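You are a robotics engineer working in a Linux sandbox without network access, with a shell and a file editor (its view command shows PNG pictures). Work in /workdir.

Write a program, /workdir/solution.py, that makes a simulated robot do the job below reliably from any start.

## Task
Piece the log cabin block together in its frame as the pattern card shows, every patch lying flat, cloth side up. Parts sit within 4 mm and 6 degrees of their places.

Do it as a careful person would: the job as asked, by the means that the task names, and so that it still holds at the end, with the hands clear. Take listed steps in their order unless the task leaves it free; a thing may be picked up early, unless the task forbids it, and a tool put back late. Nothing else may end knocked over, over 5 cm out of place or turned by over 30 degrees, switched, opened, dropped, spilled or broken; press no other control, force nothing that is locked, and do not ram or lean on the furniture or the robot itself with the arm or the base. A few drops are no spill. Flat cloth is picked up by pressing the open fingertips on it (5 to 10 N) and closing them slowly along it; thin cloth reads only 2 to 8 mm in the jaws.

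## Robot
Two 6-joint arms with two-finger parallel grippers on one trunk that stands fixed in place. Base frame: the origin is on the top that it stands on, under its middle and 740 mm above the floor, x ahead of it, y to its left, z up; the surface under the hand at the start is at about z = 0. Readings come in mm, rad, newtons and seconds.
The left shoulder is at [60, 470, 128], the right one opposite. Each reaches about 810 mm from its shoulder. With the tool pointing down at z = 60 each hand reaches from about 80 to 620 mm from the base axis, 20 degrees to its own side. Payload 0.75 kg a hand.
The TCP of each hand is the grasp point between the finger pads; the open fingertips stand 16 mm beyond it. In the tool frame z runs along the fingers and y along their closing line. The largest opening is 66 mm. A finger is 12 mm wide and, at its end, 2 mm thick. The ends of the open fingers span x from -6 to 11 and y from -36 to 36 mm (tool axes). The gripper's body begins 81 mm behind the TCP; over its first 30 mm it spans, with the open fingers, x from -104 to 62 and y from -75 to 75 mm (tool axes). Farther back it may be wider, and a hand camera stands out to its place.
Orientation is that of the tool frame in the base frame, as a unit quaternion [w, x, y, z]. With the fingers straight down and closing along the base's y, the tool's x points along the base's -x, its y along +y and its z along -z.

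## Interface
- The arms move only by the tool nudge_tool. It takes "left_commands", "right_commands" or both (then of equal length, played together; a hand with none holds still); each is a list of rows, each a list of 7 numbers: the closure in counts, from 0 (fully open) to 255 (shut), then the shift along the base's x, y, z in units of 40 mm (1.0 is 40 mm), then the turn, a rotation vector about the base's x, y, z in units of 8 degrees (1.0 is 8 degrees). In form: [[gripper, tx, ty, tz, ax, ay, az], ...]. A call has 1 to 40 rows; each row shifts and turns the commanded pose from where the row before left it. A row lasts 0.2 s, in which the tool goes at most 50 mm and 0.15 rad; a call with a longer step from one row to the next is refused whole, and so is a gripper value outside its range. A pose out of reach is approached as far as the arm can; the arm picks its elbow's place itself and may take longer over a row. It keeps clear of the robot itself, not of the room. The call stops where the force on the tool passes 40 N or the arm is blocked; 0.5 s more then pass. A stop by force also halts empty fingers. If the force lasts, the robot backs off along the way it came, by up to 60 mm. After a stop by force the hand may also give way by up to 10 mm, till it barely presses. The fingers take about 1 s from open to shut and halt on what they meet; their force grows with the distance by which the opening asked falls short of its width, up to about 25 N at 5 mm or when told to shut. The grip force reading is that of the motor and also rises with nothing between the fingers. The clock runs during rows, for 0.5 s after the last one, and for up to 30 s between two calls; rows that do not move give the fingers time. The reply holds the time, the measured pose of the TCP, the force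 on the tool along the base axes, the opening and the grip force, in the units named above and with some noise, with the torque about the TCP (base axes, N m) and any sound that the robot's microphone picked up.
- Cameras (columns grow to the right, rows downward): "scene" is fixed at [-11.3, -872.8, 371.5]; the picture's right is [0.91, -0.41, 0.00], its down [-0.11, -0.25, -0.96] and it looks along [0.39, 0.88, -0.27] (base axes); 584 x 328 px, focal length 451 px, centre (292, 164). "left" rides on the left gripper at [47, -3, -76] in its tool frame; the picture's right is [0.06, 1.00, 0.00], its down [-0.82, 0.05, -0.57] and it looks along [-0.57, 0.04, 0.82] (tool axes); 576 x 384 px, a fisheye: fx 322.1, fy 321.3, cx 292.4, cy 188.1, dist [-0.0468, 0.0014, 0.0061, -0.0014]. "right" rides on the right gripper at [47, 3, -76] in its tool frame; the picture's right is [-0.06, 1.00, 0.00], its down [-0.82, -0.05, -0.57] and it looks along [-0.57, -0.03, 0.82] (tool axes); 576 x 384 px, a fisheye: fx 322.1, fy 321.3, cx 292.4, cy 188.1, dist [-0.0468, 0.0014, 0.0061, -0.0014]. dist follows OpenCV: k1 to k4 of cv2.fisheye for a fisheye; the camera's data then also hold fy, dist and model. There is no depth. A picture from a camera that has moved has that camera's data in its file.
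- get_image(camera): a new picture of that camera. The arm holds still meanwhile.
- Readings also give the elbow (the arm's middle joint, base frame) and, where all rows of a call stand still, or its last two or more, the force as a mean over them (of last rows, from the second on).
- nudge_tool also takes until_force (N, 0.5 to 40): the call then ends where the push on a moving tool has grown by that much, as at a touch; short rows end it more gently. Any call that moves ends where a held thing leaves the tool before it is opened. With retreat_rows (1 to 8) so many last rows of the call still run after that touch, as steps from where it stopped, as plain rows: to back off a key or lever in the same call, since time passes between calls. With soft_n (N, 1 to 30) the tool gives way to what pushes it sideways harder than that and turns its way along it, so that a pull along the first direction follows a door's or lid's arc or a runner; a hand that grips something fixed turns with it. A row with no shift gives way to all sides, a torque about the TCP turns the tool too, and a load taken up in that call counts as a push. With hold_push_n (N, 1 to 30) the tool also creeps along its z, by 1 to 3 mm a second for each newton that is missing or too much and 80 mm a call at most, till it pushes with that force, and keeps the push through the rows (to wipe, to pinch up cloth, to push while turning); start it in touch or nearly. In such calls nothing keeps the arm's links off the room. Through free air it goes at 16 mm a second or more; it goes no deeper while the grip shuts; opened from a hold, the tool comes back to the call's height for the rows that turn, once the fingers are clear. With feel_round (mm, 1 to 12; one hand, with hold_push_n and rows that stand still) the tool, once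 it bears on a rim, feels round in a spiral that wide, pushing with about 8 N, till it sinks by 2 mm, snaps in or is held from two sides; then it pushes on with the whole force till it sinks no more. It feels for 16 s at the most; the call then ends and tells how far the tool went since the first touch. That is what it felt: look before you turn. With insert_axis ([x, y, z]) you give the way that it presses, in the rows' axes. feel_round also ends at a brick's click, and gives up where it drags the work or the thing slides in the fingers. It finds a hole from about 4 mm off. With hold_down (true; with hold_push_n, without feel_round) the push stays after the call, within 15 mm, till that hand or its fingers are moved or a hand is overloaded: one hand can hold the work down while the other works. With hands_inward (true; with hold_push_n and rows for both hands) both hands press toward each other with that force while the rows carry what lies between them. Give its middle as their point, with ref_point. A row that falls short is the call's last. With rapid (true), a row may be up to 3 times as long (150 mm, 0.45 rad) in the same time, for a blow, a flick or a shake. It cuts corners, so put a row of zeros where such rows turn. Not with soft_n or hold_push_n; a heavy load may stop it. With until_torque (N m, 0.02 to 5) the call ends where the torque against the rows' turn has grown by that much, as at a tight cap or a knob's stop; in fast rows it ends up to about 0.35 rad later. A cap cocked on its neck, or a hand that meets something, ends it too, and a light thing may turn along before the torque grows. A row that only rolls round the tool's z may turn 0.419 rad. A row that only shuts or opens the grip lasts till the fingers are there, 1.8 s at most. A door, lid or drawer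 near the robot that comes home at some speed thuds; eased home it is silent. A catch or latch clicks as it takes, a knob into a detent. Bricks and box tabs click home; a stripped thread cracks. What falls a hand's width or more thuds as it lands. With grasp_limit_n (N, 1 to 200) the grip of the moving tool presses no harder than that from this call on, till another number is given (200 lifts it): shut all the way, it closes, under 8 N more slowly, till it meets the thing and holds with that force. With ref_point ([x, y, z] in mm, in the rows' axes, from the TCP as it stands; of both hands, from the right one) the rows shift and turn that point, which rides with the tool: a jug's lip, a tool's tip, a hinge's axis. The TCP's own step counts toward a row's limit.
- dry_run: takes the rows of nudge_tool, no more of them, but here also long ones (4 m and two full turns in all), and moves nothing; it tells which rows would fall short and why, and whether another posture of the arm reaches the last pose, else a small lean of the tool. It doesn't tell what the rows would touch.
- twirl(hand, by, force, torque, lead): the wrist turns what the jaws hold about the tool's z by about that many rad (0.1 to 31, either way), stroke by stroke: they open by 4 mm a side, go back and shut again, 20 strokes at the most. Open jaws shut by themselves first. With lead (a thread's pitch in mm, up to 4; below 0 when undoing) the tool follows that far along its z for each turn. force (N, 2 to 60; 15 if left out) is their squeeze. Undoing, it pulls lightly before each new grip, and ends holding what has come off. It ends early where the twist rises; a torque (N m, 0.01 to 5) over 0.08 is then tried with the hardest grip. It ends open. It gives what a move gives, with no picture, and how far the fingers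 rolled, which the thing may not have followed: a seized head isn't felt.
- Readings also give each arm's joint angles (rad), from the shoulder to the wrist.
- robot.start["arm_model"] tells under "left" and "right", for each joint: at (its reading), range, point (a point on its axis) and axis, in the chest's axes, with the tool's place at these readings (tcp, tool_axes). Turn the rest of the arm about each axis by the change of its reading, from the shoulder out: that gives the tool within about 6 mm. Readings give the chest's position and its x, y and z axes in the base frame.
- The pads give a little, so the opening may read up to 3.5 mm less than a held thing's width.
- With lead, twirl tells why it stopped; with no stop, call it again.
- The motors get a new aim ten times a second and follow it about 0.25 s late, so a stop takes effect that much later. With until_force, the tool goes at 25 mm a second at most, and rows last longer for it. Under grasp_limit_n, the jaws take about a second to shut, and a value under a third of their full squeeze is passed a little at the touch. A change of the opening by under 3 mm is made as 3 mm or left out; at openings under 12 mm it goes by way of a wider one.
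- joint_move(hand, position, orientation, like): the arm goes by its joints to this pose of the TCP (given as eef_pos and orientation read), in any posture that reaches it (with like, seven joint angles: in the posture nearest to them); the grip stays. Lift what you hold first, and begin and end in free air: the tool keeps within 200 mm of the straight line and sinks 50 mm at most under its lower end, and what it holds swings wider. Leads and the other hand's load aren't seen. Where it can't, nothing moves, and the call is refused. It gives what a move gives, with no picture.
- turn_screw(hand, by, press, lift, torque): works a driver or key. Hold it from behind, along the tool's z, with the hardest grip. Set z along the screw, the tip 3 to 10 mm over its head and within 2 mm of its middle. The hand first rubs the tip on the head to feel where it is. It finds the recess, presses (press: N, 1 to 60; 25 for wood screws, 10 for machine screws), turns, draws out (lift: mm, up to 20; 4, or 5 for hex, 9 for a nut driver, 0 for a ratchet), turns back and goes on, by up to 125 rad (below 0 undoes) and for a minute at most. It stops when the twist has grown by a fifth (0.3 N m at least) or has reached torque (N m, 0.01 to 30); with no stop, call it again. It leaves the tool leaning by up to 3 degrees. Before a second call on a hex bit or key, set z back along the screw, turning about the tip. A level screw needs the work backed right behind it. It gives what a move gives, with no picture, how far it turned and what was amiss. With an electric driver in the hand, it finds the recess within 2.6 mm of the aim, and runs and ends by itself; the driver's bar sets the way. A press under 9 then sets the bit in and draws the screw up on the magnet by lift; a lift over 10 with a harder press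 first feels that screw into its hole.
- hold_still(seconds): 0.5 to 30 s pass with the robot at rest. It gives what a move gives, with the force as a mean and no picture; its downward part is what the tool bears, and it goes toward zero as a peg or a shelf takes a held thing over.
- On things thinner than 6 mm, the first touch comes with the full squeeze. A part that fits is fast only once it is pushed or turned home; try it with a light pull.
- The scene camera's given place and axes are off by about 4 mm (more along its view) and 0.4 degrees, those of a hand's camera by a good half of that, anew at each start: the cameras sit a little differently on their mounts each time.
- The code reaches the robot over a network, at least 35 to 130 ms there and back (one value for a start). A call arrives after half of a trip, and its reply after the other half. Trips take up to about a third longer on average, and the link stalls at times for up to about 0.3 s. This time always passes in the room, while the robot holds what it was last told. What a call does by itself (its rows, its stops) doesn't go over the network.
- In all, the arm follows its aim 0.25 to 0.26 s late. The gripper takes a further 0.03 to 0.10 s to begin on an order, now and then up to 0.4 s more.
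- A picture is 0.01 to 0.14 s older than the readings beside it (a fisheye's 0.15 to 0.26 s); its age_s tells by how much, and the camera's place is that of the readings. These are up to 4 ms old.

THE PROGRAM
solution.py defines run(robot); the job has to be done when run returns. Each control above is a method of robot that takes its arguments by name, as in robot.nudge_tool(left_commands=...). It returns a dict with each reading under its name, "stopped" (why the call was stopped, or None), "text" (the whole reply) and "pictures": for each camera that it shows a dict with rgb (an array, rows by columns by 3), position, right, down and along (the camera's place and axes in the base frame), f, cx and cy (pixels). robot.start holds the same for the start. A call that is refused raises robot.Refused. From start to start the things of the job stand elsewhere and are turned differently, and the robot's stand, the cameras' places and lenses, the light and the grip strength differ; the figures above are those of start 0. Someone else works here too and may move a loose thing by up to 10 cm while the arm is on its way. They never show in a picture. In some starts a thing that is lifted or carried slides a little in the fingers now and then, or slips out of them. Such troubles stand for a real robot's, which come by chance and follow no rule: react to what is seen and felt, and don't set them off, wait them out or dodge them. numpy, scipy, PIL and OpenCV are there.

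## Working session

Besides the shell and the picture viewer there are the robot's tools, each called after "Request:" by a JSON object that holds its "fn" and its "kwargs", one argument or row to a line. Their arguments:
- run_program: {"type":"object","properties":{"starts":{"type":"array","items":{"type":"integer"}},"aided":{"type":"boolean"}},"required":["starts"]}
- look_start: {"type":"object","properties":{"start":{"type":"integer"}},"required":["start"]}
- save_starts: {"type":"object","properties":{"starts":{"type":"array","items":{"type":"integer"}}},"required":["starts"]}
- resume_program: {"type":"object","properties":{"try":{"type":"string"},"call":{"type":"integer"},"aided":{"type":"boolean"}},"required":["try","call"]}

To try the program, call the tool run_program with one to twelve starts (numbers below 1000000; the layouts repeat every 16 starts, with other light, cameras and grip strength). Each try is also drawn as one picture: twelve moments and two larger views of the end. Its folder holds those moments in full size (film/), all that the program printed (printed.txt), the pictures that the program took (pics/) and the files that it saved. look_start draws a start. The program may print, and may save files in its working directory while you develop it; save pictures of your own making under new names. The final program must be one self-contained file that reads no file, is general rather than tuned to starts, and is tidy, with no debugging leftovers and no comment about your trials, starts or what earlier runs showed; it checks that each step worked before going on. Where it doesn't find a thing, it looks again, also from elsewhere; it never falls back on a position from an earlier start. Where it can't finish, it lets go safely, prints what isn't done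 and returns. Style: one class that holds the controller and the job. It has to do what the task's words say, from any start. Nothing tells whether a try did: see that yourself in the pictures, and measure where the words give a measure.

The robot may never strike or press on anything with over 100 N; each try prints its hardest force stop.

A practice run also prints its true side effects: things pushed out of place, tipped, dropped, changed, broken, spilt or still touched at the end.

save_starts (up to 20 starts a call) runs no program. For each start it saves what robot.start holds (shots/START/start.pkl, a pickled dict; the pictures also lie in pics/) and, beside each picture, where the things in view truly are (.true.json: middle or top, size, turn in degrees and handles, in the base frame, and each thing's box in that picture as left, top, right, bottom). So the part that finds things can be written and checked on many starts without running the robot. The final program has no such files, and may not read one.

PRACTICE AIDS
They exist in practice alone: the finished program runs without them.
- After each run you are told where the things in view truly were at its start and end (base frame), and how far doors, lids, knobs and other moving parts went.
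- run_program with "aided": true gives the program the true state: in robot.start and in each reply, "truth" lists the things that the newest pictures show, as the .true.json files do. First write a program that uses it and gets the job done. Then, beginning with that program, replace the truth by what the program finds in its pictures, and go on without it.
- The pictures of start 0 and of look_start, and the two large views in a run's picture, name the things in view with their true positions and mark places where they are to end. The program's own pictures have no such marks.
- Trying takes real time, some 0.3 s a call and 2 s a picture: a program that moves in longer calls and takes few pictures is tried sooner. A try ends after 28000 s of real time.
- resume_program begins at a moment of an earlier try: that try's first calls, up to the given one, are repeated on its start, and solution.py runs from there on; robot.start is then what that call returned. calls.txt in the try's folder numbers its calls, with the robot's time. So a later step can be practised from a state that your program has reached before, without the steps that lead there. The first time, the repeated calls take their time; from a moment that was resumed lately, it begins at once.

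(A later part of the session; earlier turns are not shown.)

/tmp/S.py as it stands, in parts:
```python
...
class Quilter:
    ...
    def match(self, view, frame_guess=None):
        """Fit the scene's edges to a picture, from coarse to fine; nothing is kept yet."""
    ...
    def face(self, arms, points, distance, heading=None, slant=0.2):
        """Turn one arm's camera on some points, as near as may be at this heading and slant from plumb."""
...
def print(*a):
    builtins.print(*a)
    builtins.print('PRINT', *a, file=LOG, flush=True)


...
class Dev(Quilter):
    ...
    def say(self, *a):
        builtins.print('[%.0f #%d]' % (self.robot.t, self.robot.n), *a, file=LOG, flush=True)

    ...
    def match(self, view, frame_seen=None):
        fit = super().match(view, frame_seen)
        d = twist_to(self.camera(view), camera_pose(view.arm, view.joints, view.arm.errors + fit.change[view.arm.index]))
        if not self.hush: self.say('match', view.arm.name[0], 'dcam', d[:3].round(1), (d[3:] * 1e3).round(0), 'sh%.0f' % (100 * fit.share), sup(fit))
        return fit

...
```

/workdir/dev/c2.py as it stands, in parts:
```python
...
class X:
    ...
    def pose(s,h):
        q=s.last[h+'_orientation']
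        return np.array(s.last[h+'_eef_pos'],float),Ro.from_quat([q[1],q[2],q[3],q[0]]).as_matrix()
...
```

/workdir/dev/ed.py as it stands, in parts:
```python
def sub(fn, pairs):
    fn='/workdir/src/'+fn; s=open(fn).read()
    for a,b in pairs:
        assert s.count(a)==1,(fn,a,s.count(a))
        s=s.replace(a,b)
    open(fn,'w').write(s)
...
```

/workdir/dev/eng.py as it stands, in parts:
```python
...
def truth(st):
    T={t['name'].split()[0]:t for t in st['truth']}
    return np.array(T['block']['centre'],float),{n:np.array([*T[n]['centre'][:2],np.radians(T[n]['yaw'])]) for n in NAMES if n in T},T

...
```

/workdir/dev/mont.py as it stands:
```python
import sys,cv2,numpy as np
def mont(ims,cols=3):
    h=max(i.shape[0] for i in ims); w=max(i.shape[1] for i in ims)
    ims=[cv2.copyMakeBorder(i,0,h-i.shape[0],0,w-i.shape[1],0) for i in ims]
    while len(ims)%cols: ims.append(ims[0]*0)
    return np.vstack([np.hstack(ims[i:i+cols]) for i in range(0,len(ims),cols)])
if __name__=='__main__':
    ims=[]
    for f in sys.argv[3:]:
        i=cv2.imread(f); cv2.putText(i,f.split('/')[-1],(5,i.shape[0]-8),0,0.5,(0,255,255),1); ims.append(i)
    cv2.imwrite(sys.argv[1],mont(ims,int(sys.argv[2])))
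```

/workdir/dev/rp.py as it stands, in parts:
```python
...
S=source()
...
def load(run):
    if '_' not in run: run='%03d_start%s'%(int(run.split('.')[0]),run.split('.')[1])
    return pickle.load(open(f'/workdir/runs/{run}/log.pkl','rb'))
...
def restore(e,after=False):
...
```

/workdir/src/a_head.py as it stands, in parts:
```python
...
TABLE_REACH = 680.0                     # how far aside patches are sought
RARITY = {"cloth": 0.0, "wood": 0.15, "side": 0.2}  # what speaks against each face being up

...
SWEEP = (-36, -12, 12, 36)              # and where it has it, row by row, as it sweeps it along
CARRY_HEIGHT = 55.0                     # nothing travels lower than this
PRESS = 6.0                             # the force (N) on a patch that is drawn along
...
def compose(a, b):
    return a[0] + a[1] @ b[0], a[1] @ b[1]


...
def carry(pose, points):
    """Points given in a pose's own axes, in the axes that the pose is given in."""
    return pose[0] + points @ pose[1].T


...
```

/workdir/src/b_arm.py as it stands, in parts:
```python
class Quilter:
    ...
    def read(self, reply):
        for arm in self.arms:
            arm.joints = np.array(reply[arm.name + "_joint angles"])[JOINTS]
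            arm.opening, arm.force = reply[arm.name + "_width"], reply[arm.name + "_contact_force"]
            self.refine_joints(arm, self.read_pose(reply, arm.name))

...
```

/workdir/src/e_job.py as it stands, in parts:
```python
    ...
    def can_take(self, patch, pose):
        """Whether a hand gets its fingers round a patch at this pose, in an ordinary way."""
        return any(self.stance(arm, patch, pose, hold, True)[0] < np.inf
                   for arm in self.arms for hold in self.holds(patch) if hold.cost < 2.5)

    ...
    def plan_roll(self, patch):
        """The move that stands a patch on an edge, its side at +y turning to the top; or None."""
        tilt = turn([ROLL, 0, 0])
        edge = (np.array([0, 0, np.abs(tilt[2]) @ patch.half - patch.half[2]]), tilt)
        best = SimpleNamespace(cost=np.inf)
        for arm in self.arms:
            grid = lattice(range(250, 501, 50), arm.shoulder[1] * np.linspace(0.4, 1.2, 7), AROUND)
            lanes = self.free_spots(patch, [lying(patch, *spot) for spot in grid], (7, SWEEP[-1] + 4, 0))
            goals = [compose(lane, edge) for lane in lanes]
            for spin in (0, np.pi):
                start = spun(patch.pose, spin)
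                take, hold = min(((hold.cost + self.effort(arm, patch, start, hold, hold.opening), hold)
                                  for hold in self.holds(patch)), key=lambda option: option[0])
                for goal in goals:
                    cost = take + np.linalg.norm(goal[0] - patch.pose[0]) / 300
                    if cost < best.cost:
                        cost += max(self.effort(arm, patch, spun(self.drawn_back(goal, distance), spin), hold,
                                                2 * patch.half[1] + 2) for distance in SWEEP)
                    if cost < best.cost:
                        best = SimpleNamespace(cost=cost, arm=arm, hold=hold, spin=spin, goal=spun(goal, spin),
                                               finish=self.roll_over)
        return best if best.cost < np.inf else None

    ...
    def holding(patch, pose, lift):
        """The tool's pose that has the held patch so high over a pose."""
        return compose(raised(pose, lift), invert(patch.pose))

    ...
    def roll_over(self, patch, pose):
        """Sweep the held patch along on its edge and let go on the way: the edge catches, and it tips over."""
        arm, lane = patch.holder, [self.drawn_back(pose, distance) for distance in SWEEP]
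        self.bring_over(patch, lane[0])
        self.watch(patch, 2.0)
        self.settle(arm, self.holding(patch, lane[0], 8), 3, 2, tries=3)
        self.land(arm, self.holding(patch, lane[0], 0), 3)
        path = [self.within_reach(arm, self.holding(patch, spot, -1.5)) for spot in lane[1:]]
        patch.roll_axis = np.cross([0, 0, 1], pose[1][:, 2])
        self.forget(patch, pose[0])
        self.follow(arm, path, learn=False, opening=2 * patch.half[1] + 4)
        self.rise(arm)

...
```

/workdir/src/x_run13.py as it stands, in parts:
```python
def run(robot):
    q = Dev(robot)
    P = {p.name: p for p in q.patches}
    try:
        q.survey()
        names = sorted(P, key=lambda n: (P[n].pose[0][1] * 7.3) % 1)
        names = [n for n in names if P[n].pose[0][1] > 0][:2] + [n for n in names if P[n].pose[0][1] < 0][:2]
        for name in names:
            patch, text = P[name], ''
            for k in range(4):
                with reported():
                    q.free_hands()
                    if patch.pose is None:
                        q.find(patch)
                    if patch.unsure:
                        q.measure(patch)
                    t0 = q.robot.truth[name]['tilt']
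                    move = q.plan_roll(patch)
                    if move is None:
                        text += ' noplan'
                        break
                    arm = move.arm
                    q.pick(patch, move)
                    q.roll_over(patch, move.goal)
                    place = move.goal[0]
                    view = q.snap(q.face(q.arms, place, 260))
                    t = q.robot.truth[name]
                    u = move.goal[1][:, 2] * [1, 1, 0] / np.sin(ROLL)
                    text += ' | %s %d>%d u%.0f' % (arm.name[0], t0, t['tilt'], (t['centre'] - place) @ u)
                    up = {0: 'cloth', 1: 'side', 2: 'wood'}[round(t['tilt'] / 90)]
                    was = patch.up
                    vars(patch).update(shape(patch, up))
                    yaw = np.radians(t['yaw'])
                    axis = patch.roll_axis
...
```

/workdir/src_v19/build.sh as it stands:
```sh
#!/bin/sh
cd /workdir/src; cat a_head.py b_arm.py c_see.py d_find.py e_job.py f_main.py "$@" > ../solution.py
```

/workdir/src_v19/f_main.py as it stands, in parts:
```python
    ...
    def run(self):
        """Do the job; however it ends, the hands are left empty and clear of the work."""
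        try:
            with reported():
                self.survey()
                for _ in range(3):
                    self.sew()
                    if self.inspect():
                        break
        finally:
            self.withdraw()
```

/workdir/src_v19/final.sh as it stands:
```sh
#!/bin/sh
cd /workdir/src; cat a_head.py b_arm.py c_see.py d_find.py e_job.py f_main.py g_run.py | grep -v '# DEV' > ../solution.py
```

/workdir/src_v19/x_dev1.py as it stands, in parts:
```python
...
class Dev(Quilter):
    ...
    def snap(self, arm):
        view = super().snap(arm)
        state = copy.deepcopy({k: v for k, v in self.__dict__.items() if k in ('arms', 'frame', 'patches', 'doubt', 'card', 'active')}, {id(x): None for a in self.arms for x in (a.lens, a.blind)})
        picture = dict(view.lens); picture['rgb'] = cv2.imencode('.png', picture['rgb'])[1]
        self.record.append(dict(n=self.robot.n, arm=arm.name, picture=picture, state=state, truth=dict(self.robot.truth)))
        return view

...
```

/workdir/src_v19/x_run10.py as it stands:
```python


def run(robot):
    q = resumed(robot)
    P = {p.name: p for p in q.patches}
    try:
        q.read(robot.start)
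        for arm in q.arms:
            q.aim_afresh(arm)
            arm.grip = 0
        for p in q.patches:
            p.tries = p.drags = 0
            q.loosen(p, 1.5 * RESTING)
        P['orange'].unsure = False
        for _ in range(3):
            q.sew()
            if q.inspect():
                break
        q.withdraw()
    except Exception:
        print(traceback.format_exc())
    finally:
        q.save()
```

```bash
cd /workdir; grep -n -B14 -A4 'STOP.*blocked' runs/054_start305/say.txt | cut -c1-170; grep -l 'blocked' runs/*/say.txt runs/*/printed.txt; grep 'ROLL' runs/054_start305/say.txt | cut -c1-160
```

```text
248-[478 #259]   settle True (0.3 1.5 0.4|-3)
249-[485 #262]   travel r [ 233. -510.  188.] err [-0.9 -0.7  0.6] [-6.  2.  6.]
250-[485 #263] ==== ROLL cream side ('right', np.float64(0.2), array([ 250., -501.,   15.]), np.float64(0.0)) 0.6s
251-[488 #264]   travel r [ 228. -503.   95.] err [ 1.3 -0.3 -1.2] [-6.  4.  5.]
252-[488 #265] match r dcam [ 0.  -0.2 -0.2] [-1.  0. -1.] sh85 bro:98-9 cre:987- gre:8878 ora:-88-
253-[491 #267]   travel r [ 254. -501.   62.] err [-0.2  0.2 -0.2] [ 2. -0. -0.]
254-[491 #268] match r dcam [-0.3 -0.1 -0. ] [ 0.  0. -0.] sh80 bro:-8-- cre:986- gre:8869 ora:-7--
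255-[492 #269]   settle True (-1.6 1.2 0.3|1)
256-[494 #271]   settle True (0.3 -1.6 0.5|-8) (0.2 0.3 0.1|1)
257-[500 #274]   travel r [ 254. -482.   84.] err [-1.3  0.2  0.2] [ 3. -3.  3.]
258-[500 #275] match r dcam [0.3 0.3 0.2] [ 1.  0. -0.] sh79 bla:74-- blu:---9 bro:989- cre:8-78 fra:9988 ora:88-7 whi:98-- yel:--7-
259-[500 #275] WATCH cream side est [ 249.6 -462.9   72. ] yaw 2.9 tilt 51.2 held [ 3.2  1.9 22.9] | true [245.0, -463.0, 71.0] -180.0 tilt 38 err [4.6 0.1 1. ]
260-[503 #276]   settle True (0.0 1.3 1.4|-1)
261-[504 #277]   settle True (-0.8 -0.0 0.5|-2)
262:STOP stopped in row 3 (right hand): the arm was blocked (forearm on something outside); the commanded pose is now the measured one
263-PRINT the right arm stopped in row 3 (right hand): the arm was blocked (forearm on something outside); the commanded pose is now the measured one
264-PRINT cream  | r 0>90 u-6 | r 90>180 u1 | r 180>90 u-1
265-[507 #279] ==== ROLL green cloth ('right', np.float64(0.1), array([ 350., -501.,   16.]), np.float64(0.0)) 0.8s
266-[511 #280]   travel r [ 292. -515.  100.] err [ 0.5 -2.8  0.1] [-13. -10.   3.]
runs/054_start305/say.txt
runs/054_start305/printed.txt
[163 #63] ==== ROLL yellow cloth ('left', np.float64(0.7), array([350., 188.,  16.]), np.float64(-90.0)) 0.5s
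[192 #82] ==== ROLL yellow side ('left', np.float64(0.2), array([350., 188.,  15.]), np.float64(90.0)) 0.6s
[222 #100] ==== ROLL yellow wood ('left', np.float64(0.1), array([350., 188.,  16.]), np.float64(90.0)) 0.6s
[249 #119] ==== ROLL yellow side ('left', np.float64(0.2), array([350., 188.,  15.]), np.float64(90.0)) 0.7s
[277 #138] ==== ROLL blue cloth ('left', np.float64(0.5), array([250., 188.,  16.]), np.float64(90.0)) 0.7s
[314 #154] ==== ROLL blue cloth ('left', np.float64(0.7), array([250., 188.,  16.]), np.float64(90.0)) 0.8s
[350 #174] ==== ROLL blue side ('left', np.float64(0.4), array([250., 188.,  15.]), np.float64(-90.0)) 1.0s
[378 #191] ==== ROLL blue wood ('left', np.float64(0.4), array([250., 188.,  16.]), np.float64(-90.0)) 1.0s
[407 #210] ==== ROLL cream cloth ('right', np.float64(0.2), array([ 250., -501.,   16.]), np.float64(0.0)) 0.6s
[435 #228] ==== ROLL cream side ('right', np.float64(0.2), array([ 250., -501.,   15.]), np.float64(0.0)) 0.6s
[460 #246] ==== ROLL cream wood ('right', np.float64(0.3), array([ 250., -501.,   16.]), np.float64(0.0)) 0.6s
[485 #263] ==== ROLL cream side ('right', np.float64(0.2), array([ 250., -501.,   15.]), np.float64(0.0)) 0.6s
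[507 #279] ==== ROLL green cloth ('right', np.float64(0.1), array([ 350., -501.,   16.]), np.float64(0.0)) 0.8s
[534 #298] ==== ROLL green side ('right', np.float64(0.0), array([ 350., -501.,   15.]), np.float64(0.0)) 0.8s
[560 #316] ==== ROLL green wood ('right', np.float64(0.1), array([ 350., -439.,   16.]), np.float64(0.0)) 0.8s
[606 #332] ==== ROLL green wood ('right', np.float64(0.1), array([ 350., -501.,   16.]), np.float64(-30.0)) 0.9s
```

View /workdir/runs/054_start305/film.png

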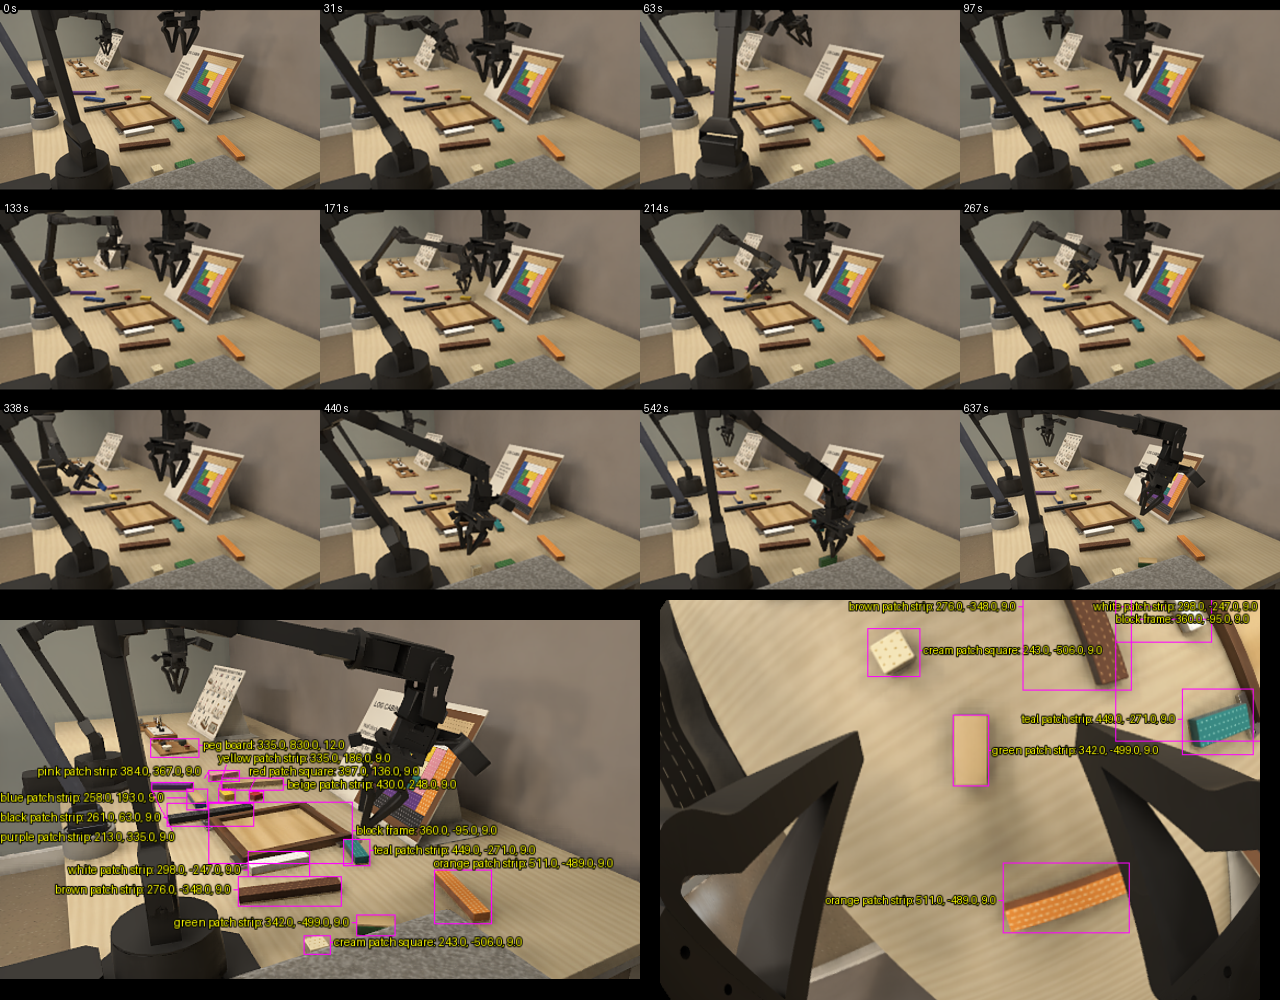

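```bash
cd /workdir; grep -B9 'PRINT blue' runs/054_start305/say.txt | cut -c1-170; grep -B9 'PRINT purple' runs/054_start128/say.txt | cut -c1-170;  python3 - <<'P'
import re,glob
for f in sorted(glob.glob('/workdir/runs/054_*/say.txt')):
    L=open(f).read().split('\n')
    for i,l in enumerate(L):
        if 'WATCH' in l and ('wood' in l or 'cloth' in l):
            print(f[-15:-8], re.sub(r' +',' ',l.split('WATCH')[1].split('est')[0]+l.split('held')[1]), L[i+2].split('settle')[-1][-22:])
P
```

```text
[385 #196] match l dcam [-0.3  0.1  0.1] [1. 1. 0.] sh74 bei:-8-- bla:68-- blu:88-9 fra:4687 yel:95-5
[387 #197]   settle True (-0.0 -1.6 0.5|1)
[389 #199]   settle True (0.2 0.5 -1.3|-2) (0.7 -0.2 -0.7|-2)
[396 #202]   travel l [273. 185.  82.] err [0.4 1.2 1.2] [ 4. -7.  4.]
[396 #203] match l dcam [-0.1 -0.1 -0.1] [-2. -0. -3.] sh78 bei:-7-- bla:78-- blu:88-8 fra:8-87 tea:---7 whi:9--- yel:-6-6
[396 #203] WATCH blue wood est [288.7 186.7  72.1] yaw -89.4 tilt 52.5 held [ 1.8  0.  17.6] | true [282.0, 190.0, 73.0] -90.0 tilt 128 err [ 6.7 -3.3 -0.9]
[398 #204]   settle True (1.4 -1.1 1.6|1)
[400 #206]   settle True (1.0 0.8 -1.1|4) (-1.1 0.0 -0.6|-2)
[407 #209]   travel l [242. 206. 185.] err [-0.6  0.7 -1.1] [-2.  4.  4.]
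PRINT blue  | l 0>90 u12 | l 90>180 u4 | l 180>180 u-8
[316 #132] match l dcam [0.3 0.  0.3] [ 0.  0. -0.] sh74 bei:7--- blu:598- pur:88-8
[317 #133]   settle True (0.2 -0.3 -0.3|0)
[318 #134]   settle True (0.5 -0.3 -0.0|1)
[324 #137]   travel l [391. 462.  83.] err [-1.3  0.8  1.7] [2. 3. 5.]
[324 #138] match l dcam [ 0.2 -0.4 -0.3] [-0. -0.  0.] sh70 blu:5--- pur:78-8
[324 #138] WATCH purple wood est [380.2 473.4  70.4] yaw 30.3 tilt 52.1 held [ 3.3  0.1 19.4] | true [380.0, 470.0, 71.0] 30.0 tilt 128 err [ 0.2  3.4 -0.6]
[327 #139]   settle True (-0.3 0.4 1.1|2)
[328 #140]   settle True (-1.0 0.6 0.1|0)
[334 #143]   travel l [383. 431. 185.] err [ 0.4 -0.8 -0.9] [-6.  2.  5.]
PRINT purple  | l 9>90 u13 | l 90>180 u-3 | l 180>180 u-14
tart128  purple cloth [ 3.4 0.2 15.3] | true [382.0, 470.0, 72.0] 30.0 tilt 54 err [-2.2 2.4 -0.4] True (-1.7 0.9 0.5|-2)
tart128  purple wood [ 3.3 0.1 19.4] | true [380.0, 470.0, 71.0] 30.0 tilt 128 err [ 0.2 3.4 -0.6]  True (-1.0 0.6 0.1|0)
tart128  yellow cloth [ 3.9 -0.7 16.8] | true [231.0, 341.0, 73.0] 149.0 tilt 53 err [-1.2 2.4 0.1] True (-1.9 0.1 0.3|-5)
tart128  yellow wood [ 3.1 -0.6 17.1] | true [231.0, 343.0, 74.0] 150.0 tilt 128 err [-0.3 0.6 -0.6] 4) (-1.6 -0.8 -0.7|-2)
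tart128  green cloth [ 1.8 -0.2 16.9] | true [496.0, -342.0, 73.0] 180.0 tilt 52 err [ 5.5 3.2 -0.7] rue (-0.7 -0.4 0.1|-2)
tart128  green wood [ 4.1 -0.1 17.4] | true [493.0, -343.0, 72.0] 179.0 tilt 128 err [ 5.1 4. -1.1] True (-0.1 1.0 -0.5|5)
tart302  blue cloth [ 2.9 0.1 15.1] | true [339.0, 540.0, 72.0] -179.0 tilt 52 err [10. -1.1 0.7]  True (-1.6 0.3 0.1|0)
tart302  pink cloth [ 2.3 0.3 18.2] | true [308.0, 334.0, 73.0] -120.0 tilt 52 err [ 9.9 0.7 -0. ] ue (-1.9 -0.1 -0.2|-0)
tart302  orange cloth [ 4.4 -0.1 16.3] | true [492.0, -473.0, 73.0] 180.0 tilt 52 err [ 6.3 -0.8 0.5] True (-0.5 -0.3 0.2|1)
tart302  cream cloth [ 3.5 -0. 16.9] | true [373.0, -215.0, 70.0] -61.0 tilt 52 err [ 7.3 -3.1 1.8] |-4) (-1.0 0.5 0.9|-2)
tart302  cream wood [ 4.2 0. 15.8] | true [374.0, -219.0, 72.0] 121.0 tilt 128 err [ 6.4 -1.3 -0.7] rue (-2.0 -0.6 -0.1|2)
tart305  yellow cloth [ 4.3 -0.4 16.1] | true [307.0, 189.0, 72.0] -90.0 tilt 52 err [ 6.3 -0.5 1.4] True (-1.3 0.3 0.4|-4)
tart305  yellow wood [ 3.4 -0.3 18. ] | true [307.0, 190.0, 73.0] -91.0 tilt 128 err [ 4.9 0.1 -1.6] rue (-1.7 1.7 -0.7|-3)
tart305  blue cloth [ 5. 0.1 17.3] | true [284.0, 188.0, 74.0] -90.0 tilt 52 err [ 5. -0.2 -0.9] 7|2) (0.1 0.8 -0.4|-1)
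tart305  blue wood [ 1.8 0. 17.6] | true [282.0, 190.0, 73.0] -90.0 tilt 128 err [ 6.7 -3.3 -0.9] |4) (-1.1 0.0 -0.6|-2)
tart305  cream cloth [ 3.7 0. 15.6] | true [244.0, -458.0, 74.0] -180.0 tilt 52 err [ 4. -3. 0.5] rue (-0.3 1.7 -0.1|-3)
tart305  cream wood [ 4.3 0. 16.3] | true [244.0, -462.0, 74.0] -180.0 tilt 127 err [ 4. -1.9 -1.1]  True (0.3 1.5 0.4|-3)
tart305  green cloth [ 4.1 -0. 17.4] | true [346.0, -461.0, 72.0] 0.0 tilt 53 err [ 3.6 -2.5 0.1] True (-1.0 0.5 0.2|-0)
tart305  green wood [ 2.5 0.4 18.5] | true [324.0, -531.0, 73.0] -30.0 tilt 128 err [ 5. -3.1 -1.3] 3) (-0.9 -0.2 -0.7|-2)
start93  red cloth [ 4. 0. 16.4] | true [475.0, 407.0, 72.0] -120.0 tilt 52 err [ 4.7 -0.6 0.1] ue (-0.8 -0.3 -0.2|-4)
start93  red wood [ 4.2 -0. 17.2] | true [494.0, 402.0, 73.0] 91.0 tilt 128 err [ 4.3 -1.9 -0.3] True (-0.8 -1.0 0.3|1)
start93  beige cloth [ 3.7 0.2 15.7] | true [281.0, 334.0, 72.0] 120.0 tilt 53 err [ 1.6 -1. 0.8]  True (0.7 1.1 0.4|1)
start93  beige cloth [ 4.3 0.4 16.6] | true [276.0, 348.0, 73.0] 30.0 tilt 53 err [ 4.3 0.1 -0.4]  True (0.4 1.2 0.4|-0)
start93  cream cloth [ 3.1 -0. 15.2] | true [500.0, -337.0, 71.0] 180.0 tilt 52 err [ 0.7 -3.4 0.6] True (-0.2 0.5 -0.1|2)
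start93  cream wood [ 4.6 0. 15.5] | true [499.0, -338.0, 73.0] 180.0 tilt 128 err [ 1. -2. -0.1] True (-1.2 0.7 -0.2|3)
start93  teal cloth [ 2.2 -0.1 16.1] | true [479.0, -218.0, 72.0] 30.0 tilt 52 err [ 2.9 -1.8 0.6]  True (0.3 0.1 0.6|-5)
start93  teal wood [ 3.6 -0.1 17.6] | true [478.0, -219.0, 73.0] 30.0 tilt 128 err [ 3.1 -0.8 -0.9]  True (0.3 0.4 0.5|1)
start93  teal cloth [ 3.1 0.1 16.6] | true [479.0, -217.0, 72.0] 30.0 tilt 53 err [ 3. -1.9 0.3]  True (-0.3 0.6 0.3|2)
```

```bash
cd /workdir/dev; python3 - <<'P'
from ed import sub
sub('e_job.py',[("""            goals = [compose(lane, edge) for lane in lanes]
""","""            goals = [compose(lane, edge) for lane in lanes if abs(carry(lane, WRIST_AT)[1]) < CLEAR_ASIDE]
"""),("self.holding(patch, spot, -1.5)","self.holding(patch, spot, -2.5)")])
sub('a_head.py',[("""CARRY_HEIGHT = 55.0 ""","""WRIST_AT = np.array([0, -230, 0])       # how far the wrist then leans out beside it
CARRY_HEIGHT = 55.0 """),("""RARITY = {""","""CLEAR_ASIDE = 600.0                     # and how far aside nothing stands in a low wrist's way
RARITY = {""")])
P
cd ../src; sed -n '/^def carry/,/^$/p' a_head.py; python3 - <<'P'
s=open('x_run13.py').read()
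s=s.replace("view = q.snap(q.face(q.arms, place, 260))","q.robot.truth.pop(name); q.snap(q.face(q.arms, place, 300))\n                    if name not in q.robot.truth: q.snap(q.face(q.arms, place, 300, 1.5))")
s=s.replace("[:2] + [n for n in names if P[n].pose[0][1] < 0][:2]","[:3] + [n for n in names if P[n].pose[0][1] < 0][:2]").replace("range(4)","range(3)")
open('x_run13.py','w').write(s)
P
./build.sh x_dev1.py x_run13.py
```

```text
def carry(pose, points):
    """Points given in a pose's own axes, in the axes that the pose is given in."""
    return pose[0] + points @ pose[1].T
```

Request:
{"fn": "run_program", "kwargs": {
  "starts": [305,128,300,307],
  "aided": true
}}

```text
start 305: the program ran to its end; ended at 612 s after 336 calls; force stops 0; side effects: none; picture: runs/055_start305/film.png
truly, at the start (base frame, mm): red patch square middle [397.0, 136.0, 9.0], turned -163.0 degrees; cream patch square middle [248.0, -490.0, 9.0], turned 178.0 degrees; yellow patch strip middle [477.0, 89.0, 9.0], turned -42.0 degrees; green patch strip middle [329.0, -507.0, 9.0], turned -2.0 degrees; teal patch strip middle [449.0, -271.0, 9.0], turned 76.0 degrees; pink patch strip middle [384.0, 367.0, 9.0], turned 5.0 degrees; white patch strip middle [298.0, -247.0, 9.0], turned -3.0 degrees; blue patch strip middle [240.0, 196.0, 9.0], turned 133.0 degrees; purple patch strip middle [213.0, 335.0, 9.0], turned -29.0 degrees; orange patch strip middle [511.0, -489.0, 9.0], turned -105.0 degrees; beige patch strip middle [430.0, 248.0, 9.0], turned -14.0 degrees; brown patch strip middle [276.0, -348.0, 9.0], turned -14.0 degrees; black patch strip middle [261.0, 63.0, 9.0], turned -3.0 degrees; peg board middle [335.0, 830.0, 12.0],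 turned -90.0 degrees
truly, at the end (base frame, mm): red patch square middle [397.0, 136.0, 9.0], turned -163.0 degrees; cream patch square middle [248.0, -490.0, 9.0], turned 178.0 degrees; yellow patch strip middle [333.0, 168.0, 9.0], turned 151.0 degrees; green patch strip middle [329.0, -507.0, 9.0], turned -2.0 degrees; teal patch strip middle [443.0, -334.0, 14.0], turned -1.0 degrees; pink patch strip middle [402.0, 394.0, 14.0], turned 146.0 degrees; white patch strip middle [397.0, -438.0, 9.0], turned -61.0 degrees; blue patch strip middle [240.0, 196.0, 9.0], turned 133.0 degrees; purple patch strip middle [213.0, 335.0, 9.0], turned -29.0 degrees; orange patch strip middle [511.0, -489.0, 9.0], turned -105.0 degrees; beige patch strip middle [430.0, 248.0, 9.0], turned -14.0 degrees; brown patch strip middle [276.0, -348.0, 9.0], turned -14.0 degrees; black patch strip middle [295.0, 499.0, 9.0], turned -179.0 degrees; block frame middle [360.0, -95.0, 9.0], turned -90.0 degrees; peg board middle [335.0, 830.0, 12.0], turned -90.0 degrees
pink  | l 0>90 u-2 | l 90>180 u-1 | l 180>90 u17
the black patch is not where it was
black  | l 0>90 u-2 | l 90>180 u2
yellow  | l 0>90 u24 | l 90>180 u-9 | l 180>0 u26
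teal  | r 0>90 u-0 | r 90>180 u-7 | r 180>90 u21
white  | r 0>0 u18 | r 0>90 u7 | r 90>180 u-2

start 128: the program ran to its end; ended at 623 s after 336 calls; force stops 0; side effects: none; picture: runs/055_start128/film.png
truly, at the start (base frame, mm): red patch square middle [516.0, -73.0, 9.0], turned -160.0 degrees; cream patch square middle [390.0, -148.0, 9.0], turned 84.0 degrees; yellow patch strip middle [220.0, 389.0, 9.0], turned 78.0 degrees; green patch strip middle [499.0, -381.0, 9.0], turned -113.0 degrees; teal patch strip middle [531.0, -273.0, 9.0], turned -98.0 degrees; pink patch strip middle [525.0, 365.0, 9.0], turned -39.0 degrees; white patch strip middle [439.0, -254.0, 9.0], turned 38.0 degrees; blue patch strip middle [372.0, 520.0, 9.0], turned -153.0 degrees; purple patch strip middle [531.0, 208.0, 9.0], turned 91.0 degrees; orange patch strip middle [256.0, -180.0, 9.0], turned -30.0 degrees; beige patch strip middle [363.0, 319.0, 9.0], turned -30.0 degrees; brown patch strip middle [269.0, -359.0, 9.0], turned 177.0 degrees; black patch strip middle [261.0, 176.0, 9.0], turned 2.0 degrees; block frame middle [360.0, 5.0, 9.0], turned -90.0 degrees; pattern card middle [676.0, 16.0, 133.0], turned -90.0 degrees
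truly, at the end (base frame, mm): red patch square middle [516.0, -73.0, 9.0], turned -160.0 degrees; cream patch square middle [390.0, -148.0, 9.0], turned 84.0 degrees; yellow patch strip middle [237.0, 355.0, 9.0], turned -29.0 degrees; green patch strip middle [499.0, -381.0, 9.0], turned -113.0 degrees; teal patch strip middle [531.0, -273.0, 9.0], turned -98.0 degrees; pink patch strip middle [525.0, 365.0, 9.0], turned -39.0 degrees; white patch strip middle [445.0, -268.0, 14.0], turned -1.0 degrees; blue patch strip middle [351.0, 497.0, 14.0], turned -150.0 degrees; purple patch strip middle [531.0, 208.0, 9.0], turned 91.0 degrees; orange patch strip middle [245.0, -254.0, 9.0], turned 63.0 degrees; beige patch strip middle [352.0, 319.0, 14.0], turned -30.0 degrees; brown patch strip middle [269.0, -359.0, 9.0], turned 177.0 degrees; black patch strip middle [261.0, 176.0, 9.0], turned 2.0 degrees; block frame middle [360.0, 5.0, 9.0], turned -90.0 degrees
blue  | l 0>90 u15 | l 90>180 u1 | l 180>90 u4
yellow  | l 0>90 u2 | l 90>180 u0 | l 180>0 u25
beige  | l 0>90 u11 | l 90>180 u33 | l 180>90 u6
white  | r 0>90 u14 | r 90>180 u6 | r 180>90 u17
the orange patch is not where it was
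orange  | r 0>90 u-3 | r 90>180 u3

start 300: the program ran to its end; ended at 527 s after 308 calls; force stops 0; side effects: none; picture: runs/055_start300/film.png
truly, at the start (base frame, mm): red patch square middle [431.0, 232.0, 9.0], turned -166.0 degrees; cream patch square middle [413.0, -336.0, 9.0], turned 140.0 degrees; yellow patch strip middle [242.0, 431.0, 9.0], turned 153.0 degrees; green patch strip middle [291.0, -296.0, 9.0], turned -147.0 degrees; teal patch strip middle [487.0, -238.0, 9.0], turned 26.0 degrees; pink patch strip middle [198.0, 270.0, 9.0], turned -114.0 degrees; white patch strip middle [210.0, -342.0, 9.0], turned -72.0 degrees; blue patch strip middle [348.0, 324.0, 9.0], turned -84.0 degrees; purple patch strip middle [391.0, 430.0, 9.0], turned -13.0 degrees; orange patch strip middle [341.0, -165.0, 9.0], turned -166.0 degrees; beige patch strip middle [614.0, 402.0, 9.0], turned -60.0 degrees; brown patch strip middle [282.0, -236.0, 9.0], turned -3.0 degrees; black patch strip middle [328.0, 162.0, 9.0], turned -6.0 degrees; block frame middle [360.0, 5.0, 9.0], turned -90.0 degrees; pattern card middle [634.0, 59.0, 133.0], turned -97.0 degrees
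truly, at the end (base frame, mm): red patch square middle [392.0, 251.0, 14.0], turned -30.0 degrees; cream patch square middle [415.0, -303.0, 14.0], turned 31.0 degrees; yellow patch strip middle [242.0, 431.0, 9.0], turned 153.0 degrees; green patch strip middle [291.0, -296.0, 9.0], turned -147.0 degrees; teal patch strip middle [487.0, -238.0, 9.0], turned 26.0 degrees; pink patch strip middle [198.0, 270.0, 9.0], turned -114.0 degrees; white patch strip middle [235.0, -371.0, 9.0], turned -119.0 degrees; blue patch strip middle [265.0, 297.0, 9.0], turned -58.0 degrees; purple patch strip middle [395.0, 439.0, 14.0], turned -60.0 degrees; orange patch strip middle [341.0, -165.0, 9.0], turned -166.0 degrees; beige patch strip middle [614.0, 402.0, 9.0], turned -60.0 degrees; brown patch strip middle [282.0, -236.0, 9.0], turned -3.0 degrees; black patch strip middle [328.0, 162.0, 9.0], turned -6.0 degrees
the blue patch is not where it was
blue  | l 0>90 u8 | l 90>180 u-2
red  | l 0>90 u-2 | l 90>180 u6 | l 180>90 u-4
purple  | l 0>90 u29 | l 90>180 u-2 | l 180>90 u-4
cream  | r 0>90 u-8 | r 90>180 u-3 | r 180>90 u-2
white  | r 0>90 u0 | r 90>180 u3 | r 180>180 u-15

start 307: the program ran to its end; ended at 600 s after 333 calls; force stops 0; side effects: none; picture: runs/055_start307/film.png
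truly, at the start (base frame, mm): red patch square middle [494.0, 200.0, 9.0], turned 127.0 degrees; cream patch square middle [520.0, -125.0, 9.0], turned -100.0 degrees; yellow patch strip middle [474.0, 410.0, 9.0], turned -58.0 degrees; green patch strip middle [616.0, -313.0, 9.0], turned -59.0 degrees; teal patch strip middle [516.0, -241.0, 9.0], turned 92.0 degrees; pink patch strip middle [158.0, 53.0, 9.0], turned 84.0 degrees; white patch strip middle [114.0, -55.0, 9.0], turned -164.0 degrees; blue patch strip middle [150.0, 286.0, 9.0], turned 99.0 degrees; purple patch strip middle [313.0, 432.0, 9.0], turned -93.0 degrees; orange patch strip middle [334.0, -378.0, 9.0], turned 177.0 degrees; beige patch strip middle [438.0, 281.0, 9.0], turned 12.0 degrees; brown patch strip middle [396.0, -254.0, 9.0], turned -66.0 degrees; black patch strip middle [338.0, 191.0, 9.0], turned 2.0 degrees; block frame middle [360.0, 5.0, 9.0], turned -90.0 degrees; pattern card middle [655.0, -23.0, 133.0], turned -92.0 degrees
truly, at the end (base frame, mm): red patch square middle [494.0, 200.0, 9.0], turned 127.0 degrees; yellow patch strip middle [474.0, 410.0, 9.0], turned -58.0 degrees; green patch strip middle [447.0, -500.0, 14.0], turned -3.0 degrees; teal patch strip middle [516.0, -241.0, 9.0], turned 92.0 degrees; pink patch strip middle [245.0, 287.0, 14.0], turned -41.0 degrees; white patch strip middle [114.0, -55.0, 9.0], turned -164.0 degrees; blue patch strip middle [150.0, 286.0, 9.0], turned 99.0 degrees; purple patch strip middle [298.0, 433.0, 14.0], turned -150.0 degrees; orange patch strip middle [334.0, -378.0, 9.0], turned 177.0 degrees; beige patch strip middle [438.0, 281.0, 9.0], turned 12.0 degrees; brown patch strip middle [396.0, -254.0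, 9.0], turned -66.0 degrees; black patch strip middle [350.0, 555.0, 14.0], turned 31.0 degrees
pink  | l 0>90 u3 | l 90>180 u3 | l 180>90 u4
purple  | l 0>90 u30 | l 90>180 u7 | l 180>90 u4
black  | l 0>90 u-5 | l 90>180 u-10 | l 180>90 u8
cream  | r 0>90 u-10 | r 90>180 u-5 | r 180>90 u2
green  | r 0>90 u-13 | r 90>180 u-1 | r 180>90 u1
```

```bash
cd /workdir/dev; python3 mkstate.py 044_start128 173; cd ../src; sed -i "/P\['orange'\].unsure/d; s/            q.loosen(p, 1.5 \* RESTING)/            q.loosen(p, 0.5 * RESTING)\n            p.unsure = False if p.name == 'brown' else p.unsure/" x_run10.py; ./build.sh x_dev1.py x_state.py x_run10.py; for f in a_head b_arm e_job; do diff ../src_v19/$f.py $f.py; done; sed -n '/def plan_roll/,/^$/p' e_job.py
```

```text
173
38a39
> CLEAR_ASIDE = 600.0                     # and how far aside nothing stands in a low wrist's way
81a83,84
> SWEEP = (-36, -12, 12, 36)              # and where it has it, row by row, as it sweeps it along
> WRIST_AT = np.array([0, -230, 0])       # how far the wrist then leans out beside it
108,109c108,109
<     def follow(self, arm, path, learn=True):
<         """Go through joint positions, aiming past each by the joints' sag and friction."""
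---
>     def follow(self, arm, path, learn=True, opening=None):
>         """Go through joint positions, aiming past each by the joints' sag and friction; open on the last row."""
120a121,122
>         if opening:
>             arm.grip = rows[-1][0] = self.closure(opening)
113c113,114
<             goals = [compose(spot, edge) for spot in self.free_spots(patch, [lying(patch, *spot) for spot in grid])]
---
>             lanes = self.free_spots(patch, [lying(patch, *spot) for spot in grid], (7, SWEEP[-1] + 4, 0))
>             goals = [compose(lane, edge) for lane in lanes if abs(carry(lane, WRIST_AT)[1]) < CLEAR_ASIDE]
121,122c122,123
<                         cost += max(self.effort(arm, patch, spun(pose, spin), hold, 2 * patch.half[1] + 2)
<                                     for pose in (goal, self.drawn_back(goal, 24)))
---
>                         cost += max(self.effort(arm, patch, spun(self.drawn_back(goal, distance), spin), hold,
>                                                 2 * patch.half[1] + 2) for distance in SWEEP)
273,275c274,276
<         """Stand the held patch on its edge; as the hand draws back, the upper finger pushes it over."""
<         arm = patch.holder
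<         self.bring_over(patch, pose)
---
>         """Sweep the held patch along on its edge and let go on the way: the edge catches, and it tips over."""
>         arm, lane = patch.holder, [self.drawn_back(pose, distance) for distance in SWEEP]
>         self.bring_over(patch, lane[0])
277,280c278,280
<         self.settle(arm, self.holding(patch, pose, 8), 3, 2, tries=3)
<         self.land(arm, self.holding(patch, pose, 0), 3)
<         steps = [self.holding(patch, self.drawn_back(pose, distance), -3) for distance in (0, 11, 24)]
<         self.glide(arm, steps[0], learn=False)
---
>         self.settle(arm, self.holding(patch, lane[0], 8), 3, 2, tries=3)
>         self.land(arm, self.holding(patch, lane[0], 0), 3)
>         path = [self.within_reach(arm, self.holding(patch, spot, -2.5)) for spot in lane[1:]]
282,285c282,283
<         self.forget(patch, self.drawn_back(pose, 10)[0])
<         self.set_opening(arm, 2 * patch.half[1] + 3)
<         for step in steps[1:]:
<             self.glide(arm, step, learn=False)
---
>         self.forget(patch, pose[0])
>         self.follow(arm, path, learn=False, opening=2 * patch.half[1] + 4)
    def plan_roll(self, patch):
        """The move that stands a patch on an edge, its side at +y turning to the top; or None."""
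        tilt = turn([ROLL, 0, 0])
        edge = (np.array([0, 0, np.abs(tilt[2]) @ patch.half - patch.half[2]]), tilt)
        best = SimpleNamespace(cost=np.inf)
        for arm in self.arms:
            grid = lattice(range(250, 501, 50), arm.shoulder[1] * np.linspace(0.4, 1.2, 7), AROUND)
            lanes = self.free_spots(patch, [lying(patch, *spot) for spot in grid], (7, SWEEP[-1] + 4, 0))
            goals = [compose(lane, edge) for lane in lanes if abs(carry(lane, WRIST_AT)[1]) < CLEAR_ASIDE]
            for spin in (0, np.pi):
                start = spun(patch.pose, spin)
                take, hold = min(((hold.cost + self.effort(arm, patch, start, hold, hold.opening), hold)
                                  for hold in self.holds(patch)), key=lambda option: option[0])
                for goal in goals:
                    cost = take + np.linalg.norm(goal[0] - patch.pose[0]) / 300
                    if cost < best.cost:
                        cost += max(self.effort(arm, patch, spun(self.drawn_back(goal, distance), spin), hold,
                                                2 * patch.half[1] + 2) for distance in SWEEP)
                    if cost < best.cost:
                        best = SimpleNamespace(cost=cost, arm=arm, hold=hold, spin=spin, goal=spun(goal, spin),
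                                               finish=self.roll_over)
        return best if best.cost < np.inf else None
```

Request:
{"fn": "resume_program", "kwargs": {
  "try": "044_start128",
  "call": 173,
  "aided": true
}}

```text
start 128: the program ran to its end; ended at 1185 s after 442 calls; force stops 0; side effects: none; picture: runs/056_start128/film.png
truly, at the start (base frame, mm): red patch square middle [516.0, -73.0, 9.0], turned -160.0 degrees; cream patch square middle [390.0, -148.0, 9.0], turned 84.0 degrees; yellow patch strip middle [220.0, 389.0, 9.0], turned 78.0 degrees; green patch strip middle [499.0, -381.0, 9.0], turned -113.0 degrees; teal patch strip middle [531.0, -273.0, 9.0], turned -98.0 degrees; pink patch strip middle [525.0, 365.0, 9.0], turned -39.0 degrees; white patch strip middle [439.0, -254.0, 9.0], turned 38.0 degrees; blue patch strip middle [372.0, 520.0, 9.0], turned -153.0 degrees; purple patch strip middle [531.0, 208.0, 9.0], turned 91.0 degrees; orange patch strip middle [256.0, -180.0, 9.0], turned -30.0 degrees; beige patch strip middle [363.0, 319.0, 9.0], turned -30.0 degrees; brown patch strip middle [269.0, -359.0, 9.0], turned 177.0 degrees; black patch strip middle [261.0, 176.0, 9.0], turned 2.0 degrees; block frame middle [360.0, 5.0, 9.0], turned -90.0 degrees; pattern card middle [676.0, 16.0, 133.0], turned -90.0 degrees
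truly, at the end (base frame, mm): red patch square middle [362.0, 5.0, 17.0], turned -89.0 degrees; cream patch square middle [360.0, -25.0, 17.0], turned 91.0 degrees; yellow patch strip middle [390.0, -10.0, 17.0], turned -89.0 degrees; green patch strip middle [374.0, 34.0, 17.0], turned 0.0 degrees; teal patch strip middle [332.0, 5.0, 17.0], turned -90.0 degrees; pink patch strip middle [361.0, -53.0, 17.0], turned 0.0 degrees; white patch strip middle [419.0, -9.0, 17.0], turned -90.0 degrees; blue patch strip middle [374.0, 62.0, 17.0], turned -180.0 degrees; purple patch strip middle [303.0, 4.0, 17.0], turned 90.0 degrees; orange patch strip middle [360.0, -81.0, 17.0], turned 0.0 degrees; beige patch strip middle [446.0, -8.0, 17.0], turned 90.0 degrees; brown patch strip middle [373.0, 90.0, 17.0], turned 0.0 degrees; black patch strip middle [275.0, 5.0, 17.0], turned -90.0 degrees
The block is pieced together.
```

```bash
cd /workdir; grep ROLL runs/056_start128/say.txt | cut -c1-120; cd dev; cat > rollplans.py <<'P'
from rp import *
import os,re,io
S.LOG=io.StringIO()
seen=set()
for d in sorted(glob.glob('/workdir/runs/04[34]_start*')):
    run=os.path.basename(d); k=int(run.split('start')[1])%16
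    if k in seen: continue
    seen.add(k)
    n=[int(re.match(r'\[\d+ #(\d+)',l).group(1)) for l in open(d+'/say.txt') if '====' in l][0]
    e=[e for e in load(run) if e['n']>n][0]
    q,_=restore(e); out=[]
    for p in q.patches:
        if p.pose is None or p.cells in (2,4,5) or p.name in('cream','pink'): continue
        m=q.plan_roll(p)
        out.append(p.name[:3]+(':%.0f'%m.cost if m else ':NONE(take %s)'%q.can_take(p,p.pose)))
    print(run,*out,flush=True)
P
timeout 500 python3 rollplans.py
```

```text
[403 #0] ==== ROLL brown wood ('right', np.float64(0.3), array([ 250., -313.,   16.]), np.float64(30.0)) 0.8s
[474 #25] ==== ROLL brown side ('right', np.float64(0.1), array([ 250., -313.,   15.]), np.float64(30.0)) 0.8s
043_start117 red:0 tea:1 bei:2 bro:0 bla:1
043_start118 red:0 tea:0 bei:0 bro:1 bla:1
043_start119 red:0 tea:0 bei:1 bro:0 bla:1
043_start120 red:0 tea:1 bei:0 bro:2 bla:1
043_start121 red:0 tea:1 bei:0 bro:0 bla:1
043_start122 red:1 tea:0 bei:0 bro:1 bla:1
043_start123 red:0 tea:0 bei:0 bro:0 bla:0
043_start124 red:0 tea:1 bei:1 bro:1 bla:1
043_start125 red:0 tea:0 bei:0 bro:1 bla:1
043_start126 red:0 tea:0 bei:0 bro:1 bla:1
043_start127 red:0 tea:1 bei:0 bro:1 bla:1
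044_start128 red:2 tea:1 bei:0 bro:0 bla:0
044_start129 red:0 tea:0 bei:0 bro:0 bla:2
044_start130 red:0 tea:0 bei:1 bro:0 bla:1
044_start131 red:1 tea:2 bei:0 bro:0 bla:1
044_start132 red:0 tea:0 bei:1 bro:1 bla:1
```

```bash
cd /workdir/dev; python3 - <<'P'
from ed import sub
sub('a_head.py',[("# and where it has it, row by row, as it sweeps it along","# the tilted patch's places along its lane, row by row"),
("# how far the wrist then leans out beside it","# how far out the wrist then leans, in the lane's axes"),
("# and how far aside nothing stands in a low wrist's way","# farther aside, furniture may be in a low wrist's way")])
sub('b_arm.py',[('''        """Go through joint positions, aiming past each by the joints' sag and friction; open on the last row."""''',
'''        """Go through joint positions, aiming past each by sag and friction; the last row may set an opening."""''')])
P
cd ..; cp -r src src_v20; cd src; ./final.sh; cd ..; cp solution.py final_v20.py; wc -l solution.py; awk 'length>120' solution.py | wc -l; python3 -c "import ast;ast.parse(open('solution.py').read())"; grep -n -i -E 'truth|debug|pickle|open\(|start [0-9]|trial run|DEV' solution.py; tail -5 solution.py; grep -c '^class ' solution.py; grep '^class ' solution.py
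```

```text
1818 solution.py
0
            self.withdraw()


def run(robot):
    Quilter(robot).run()
2
class Trouble(Exception):
class Quilter:
```

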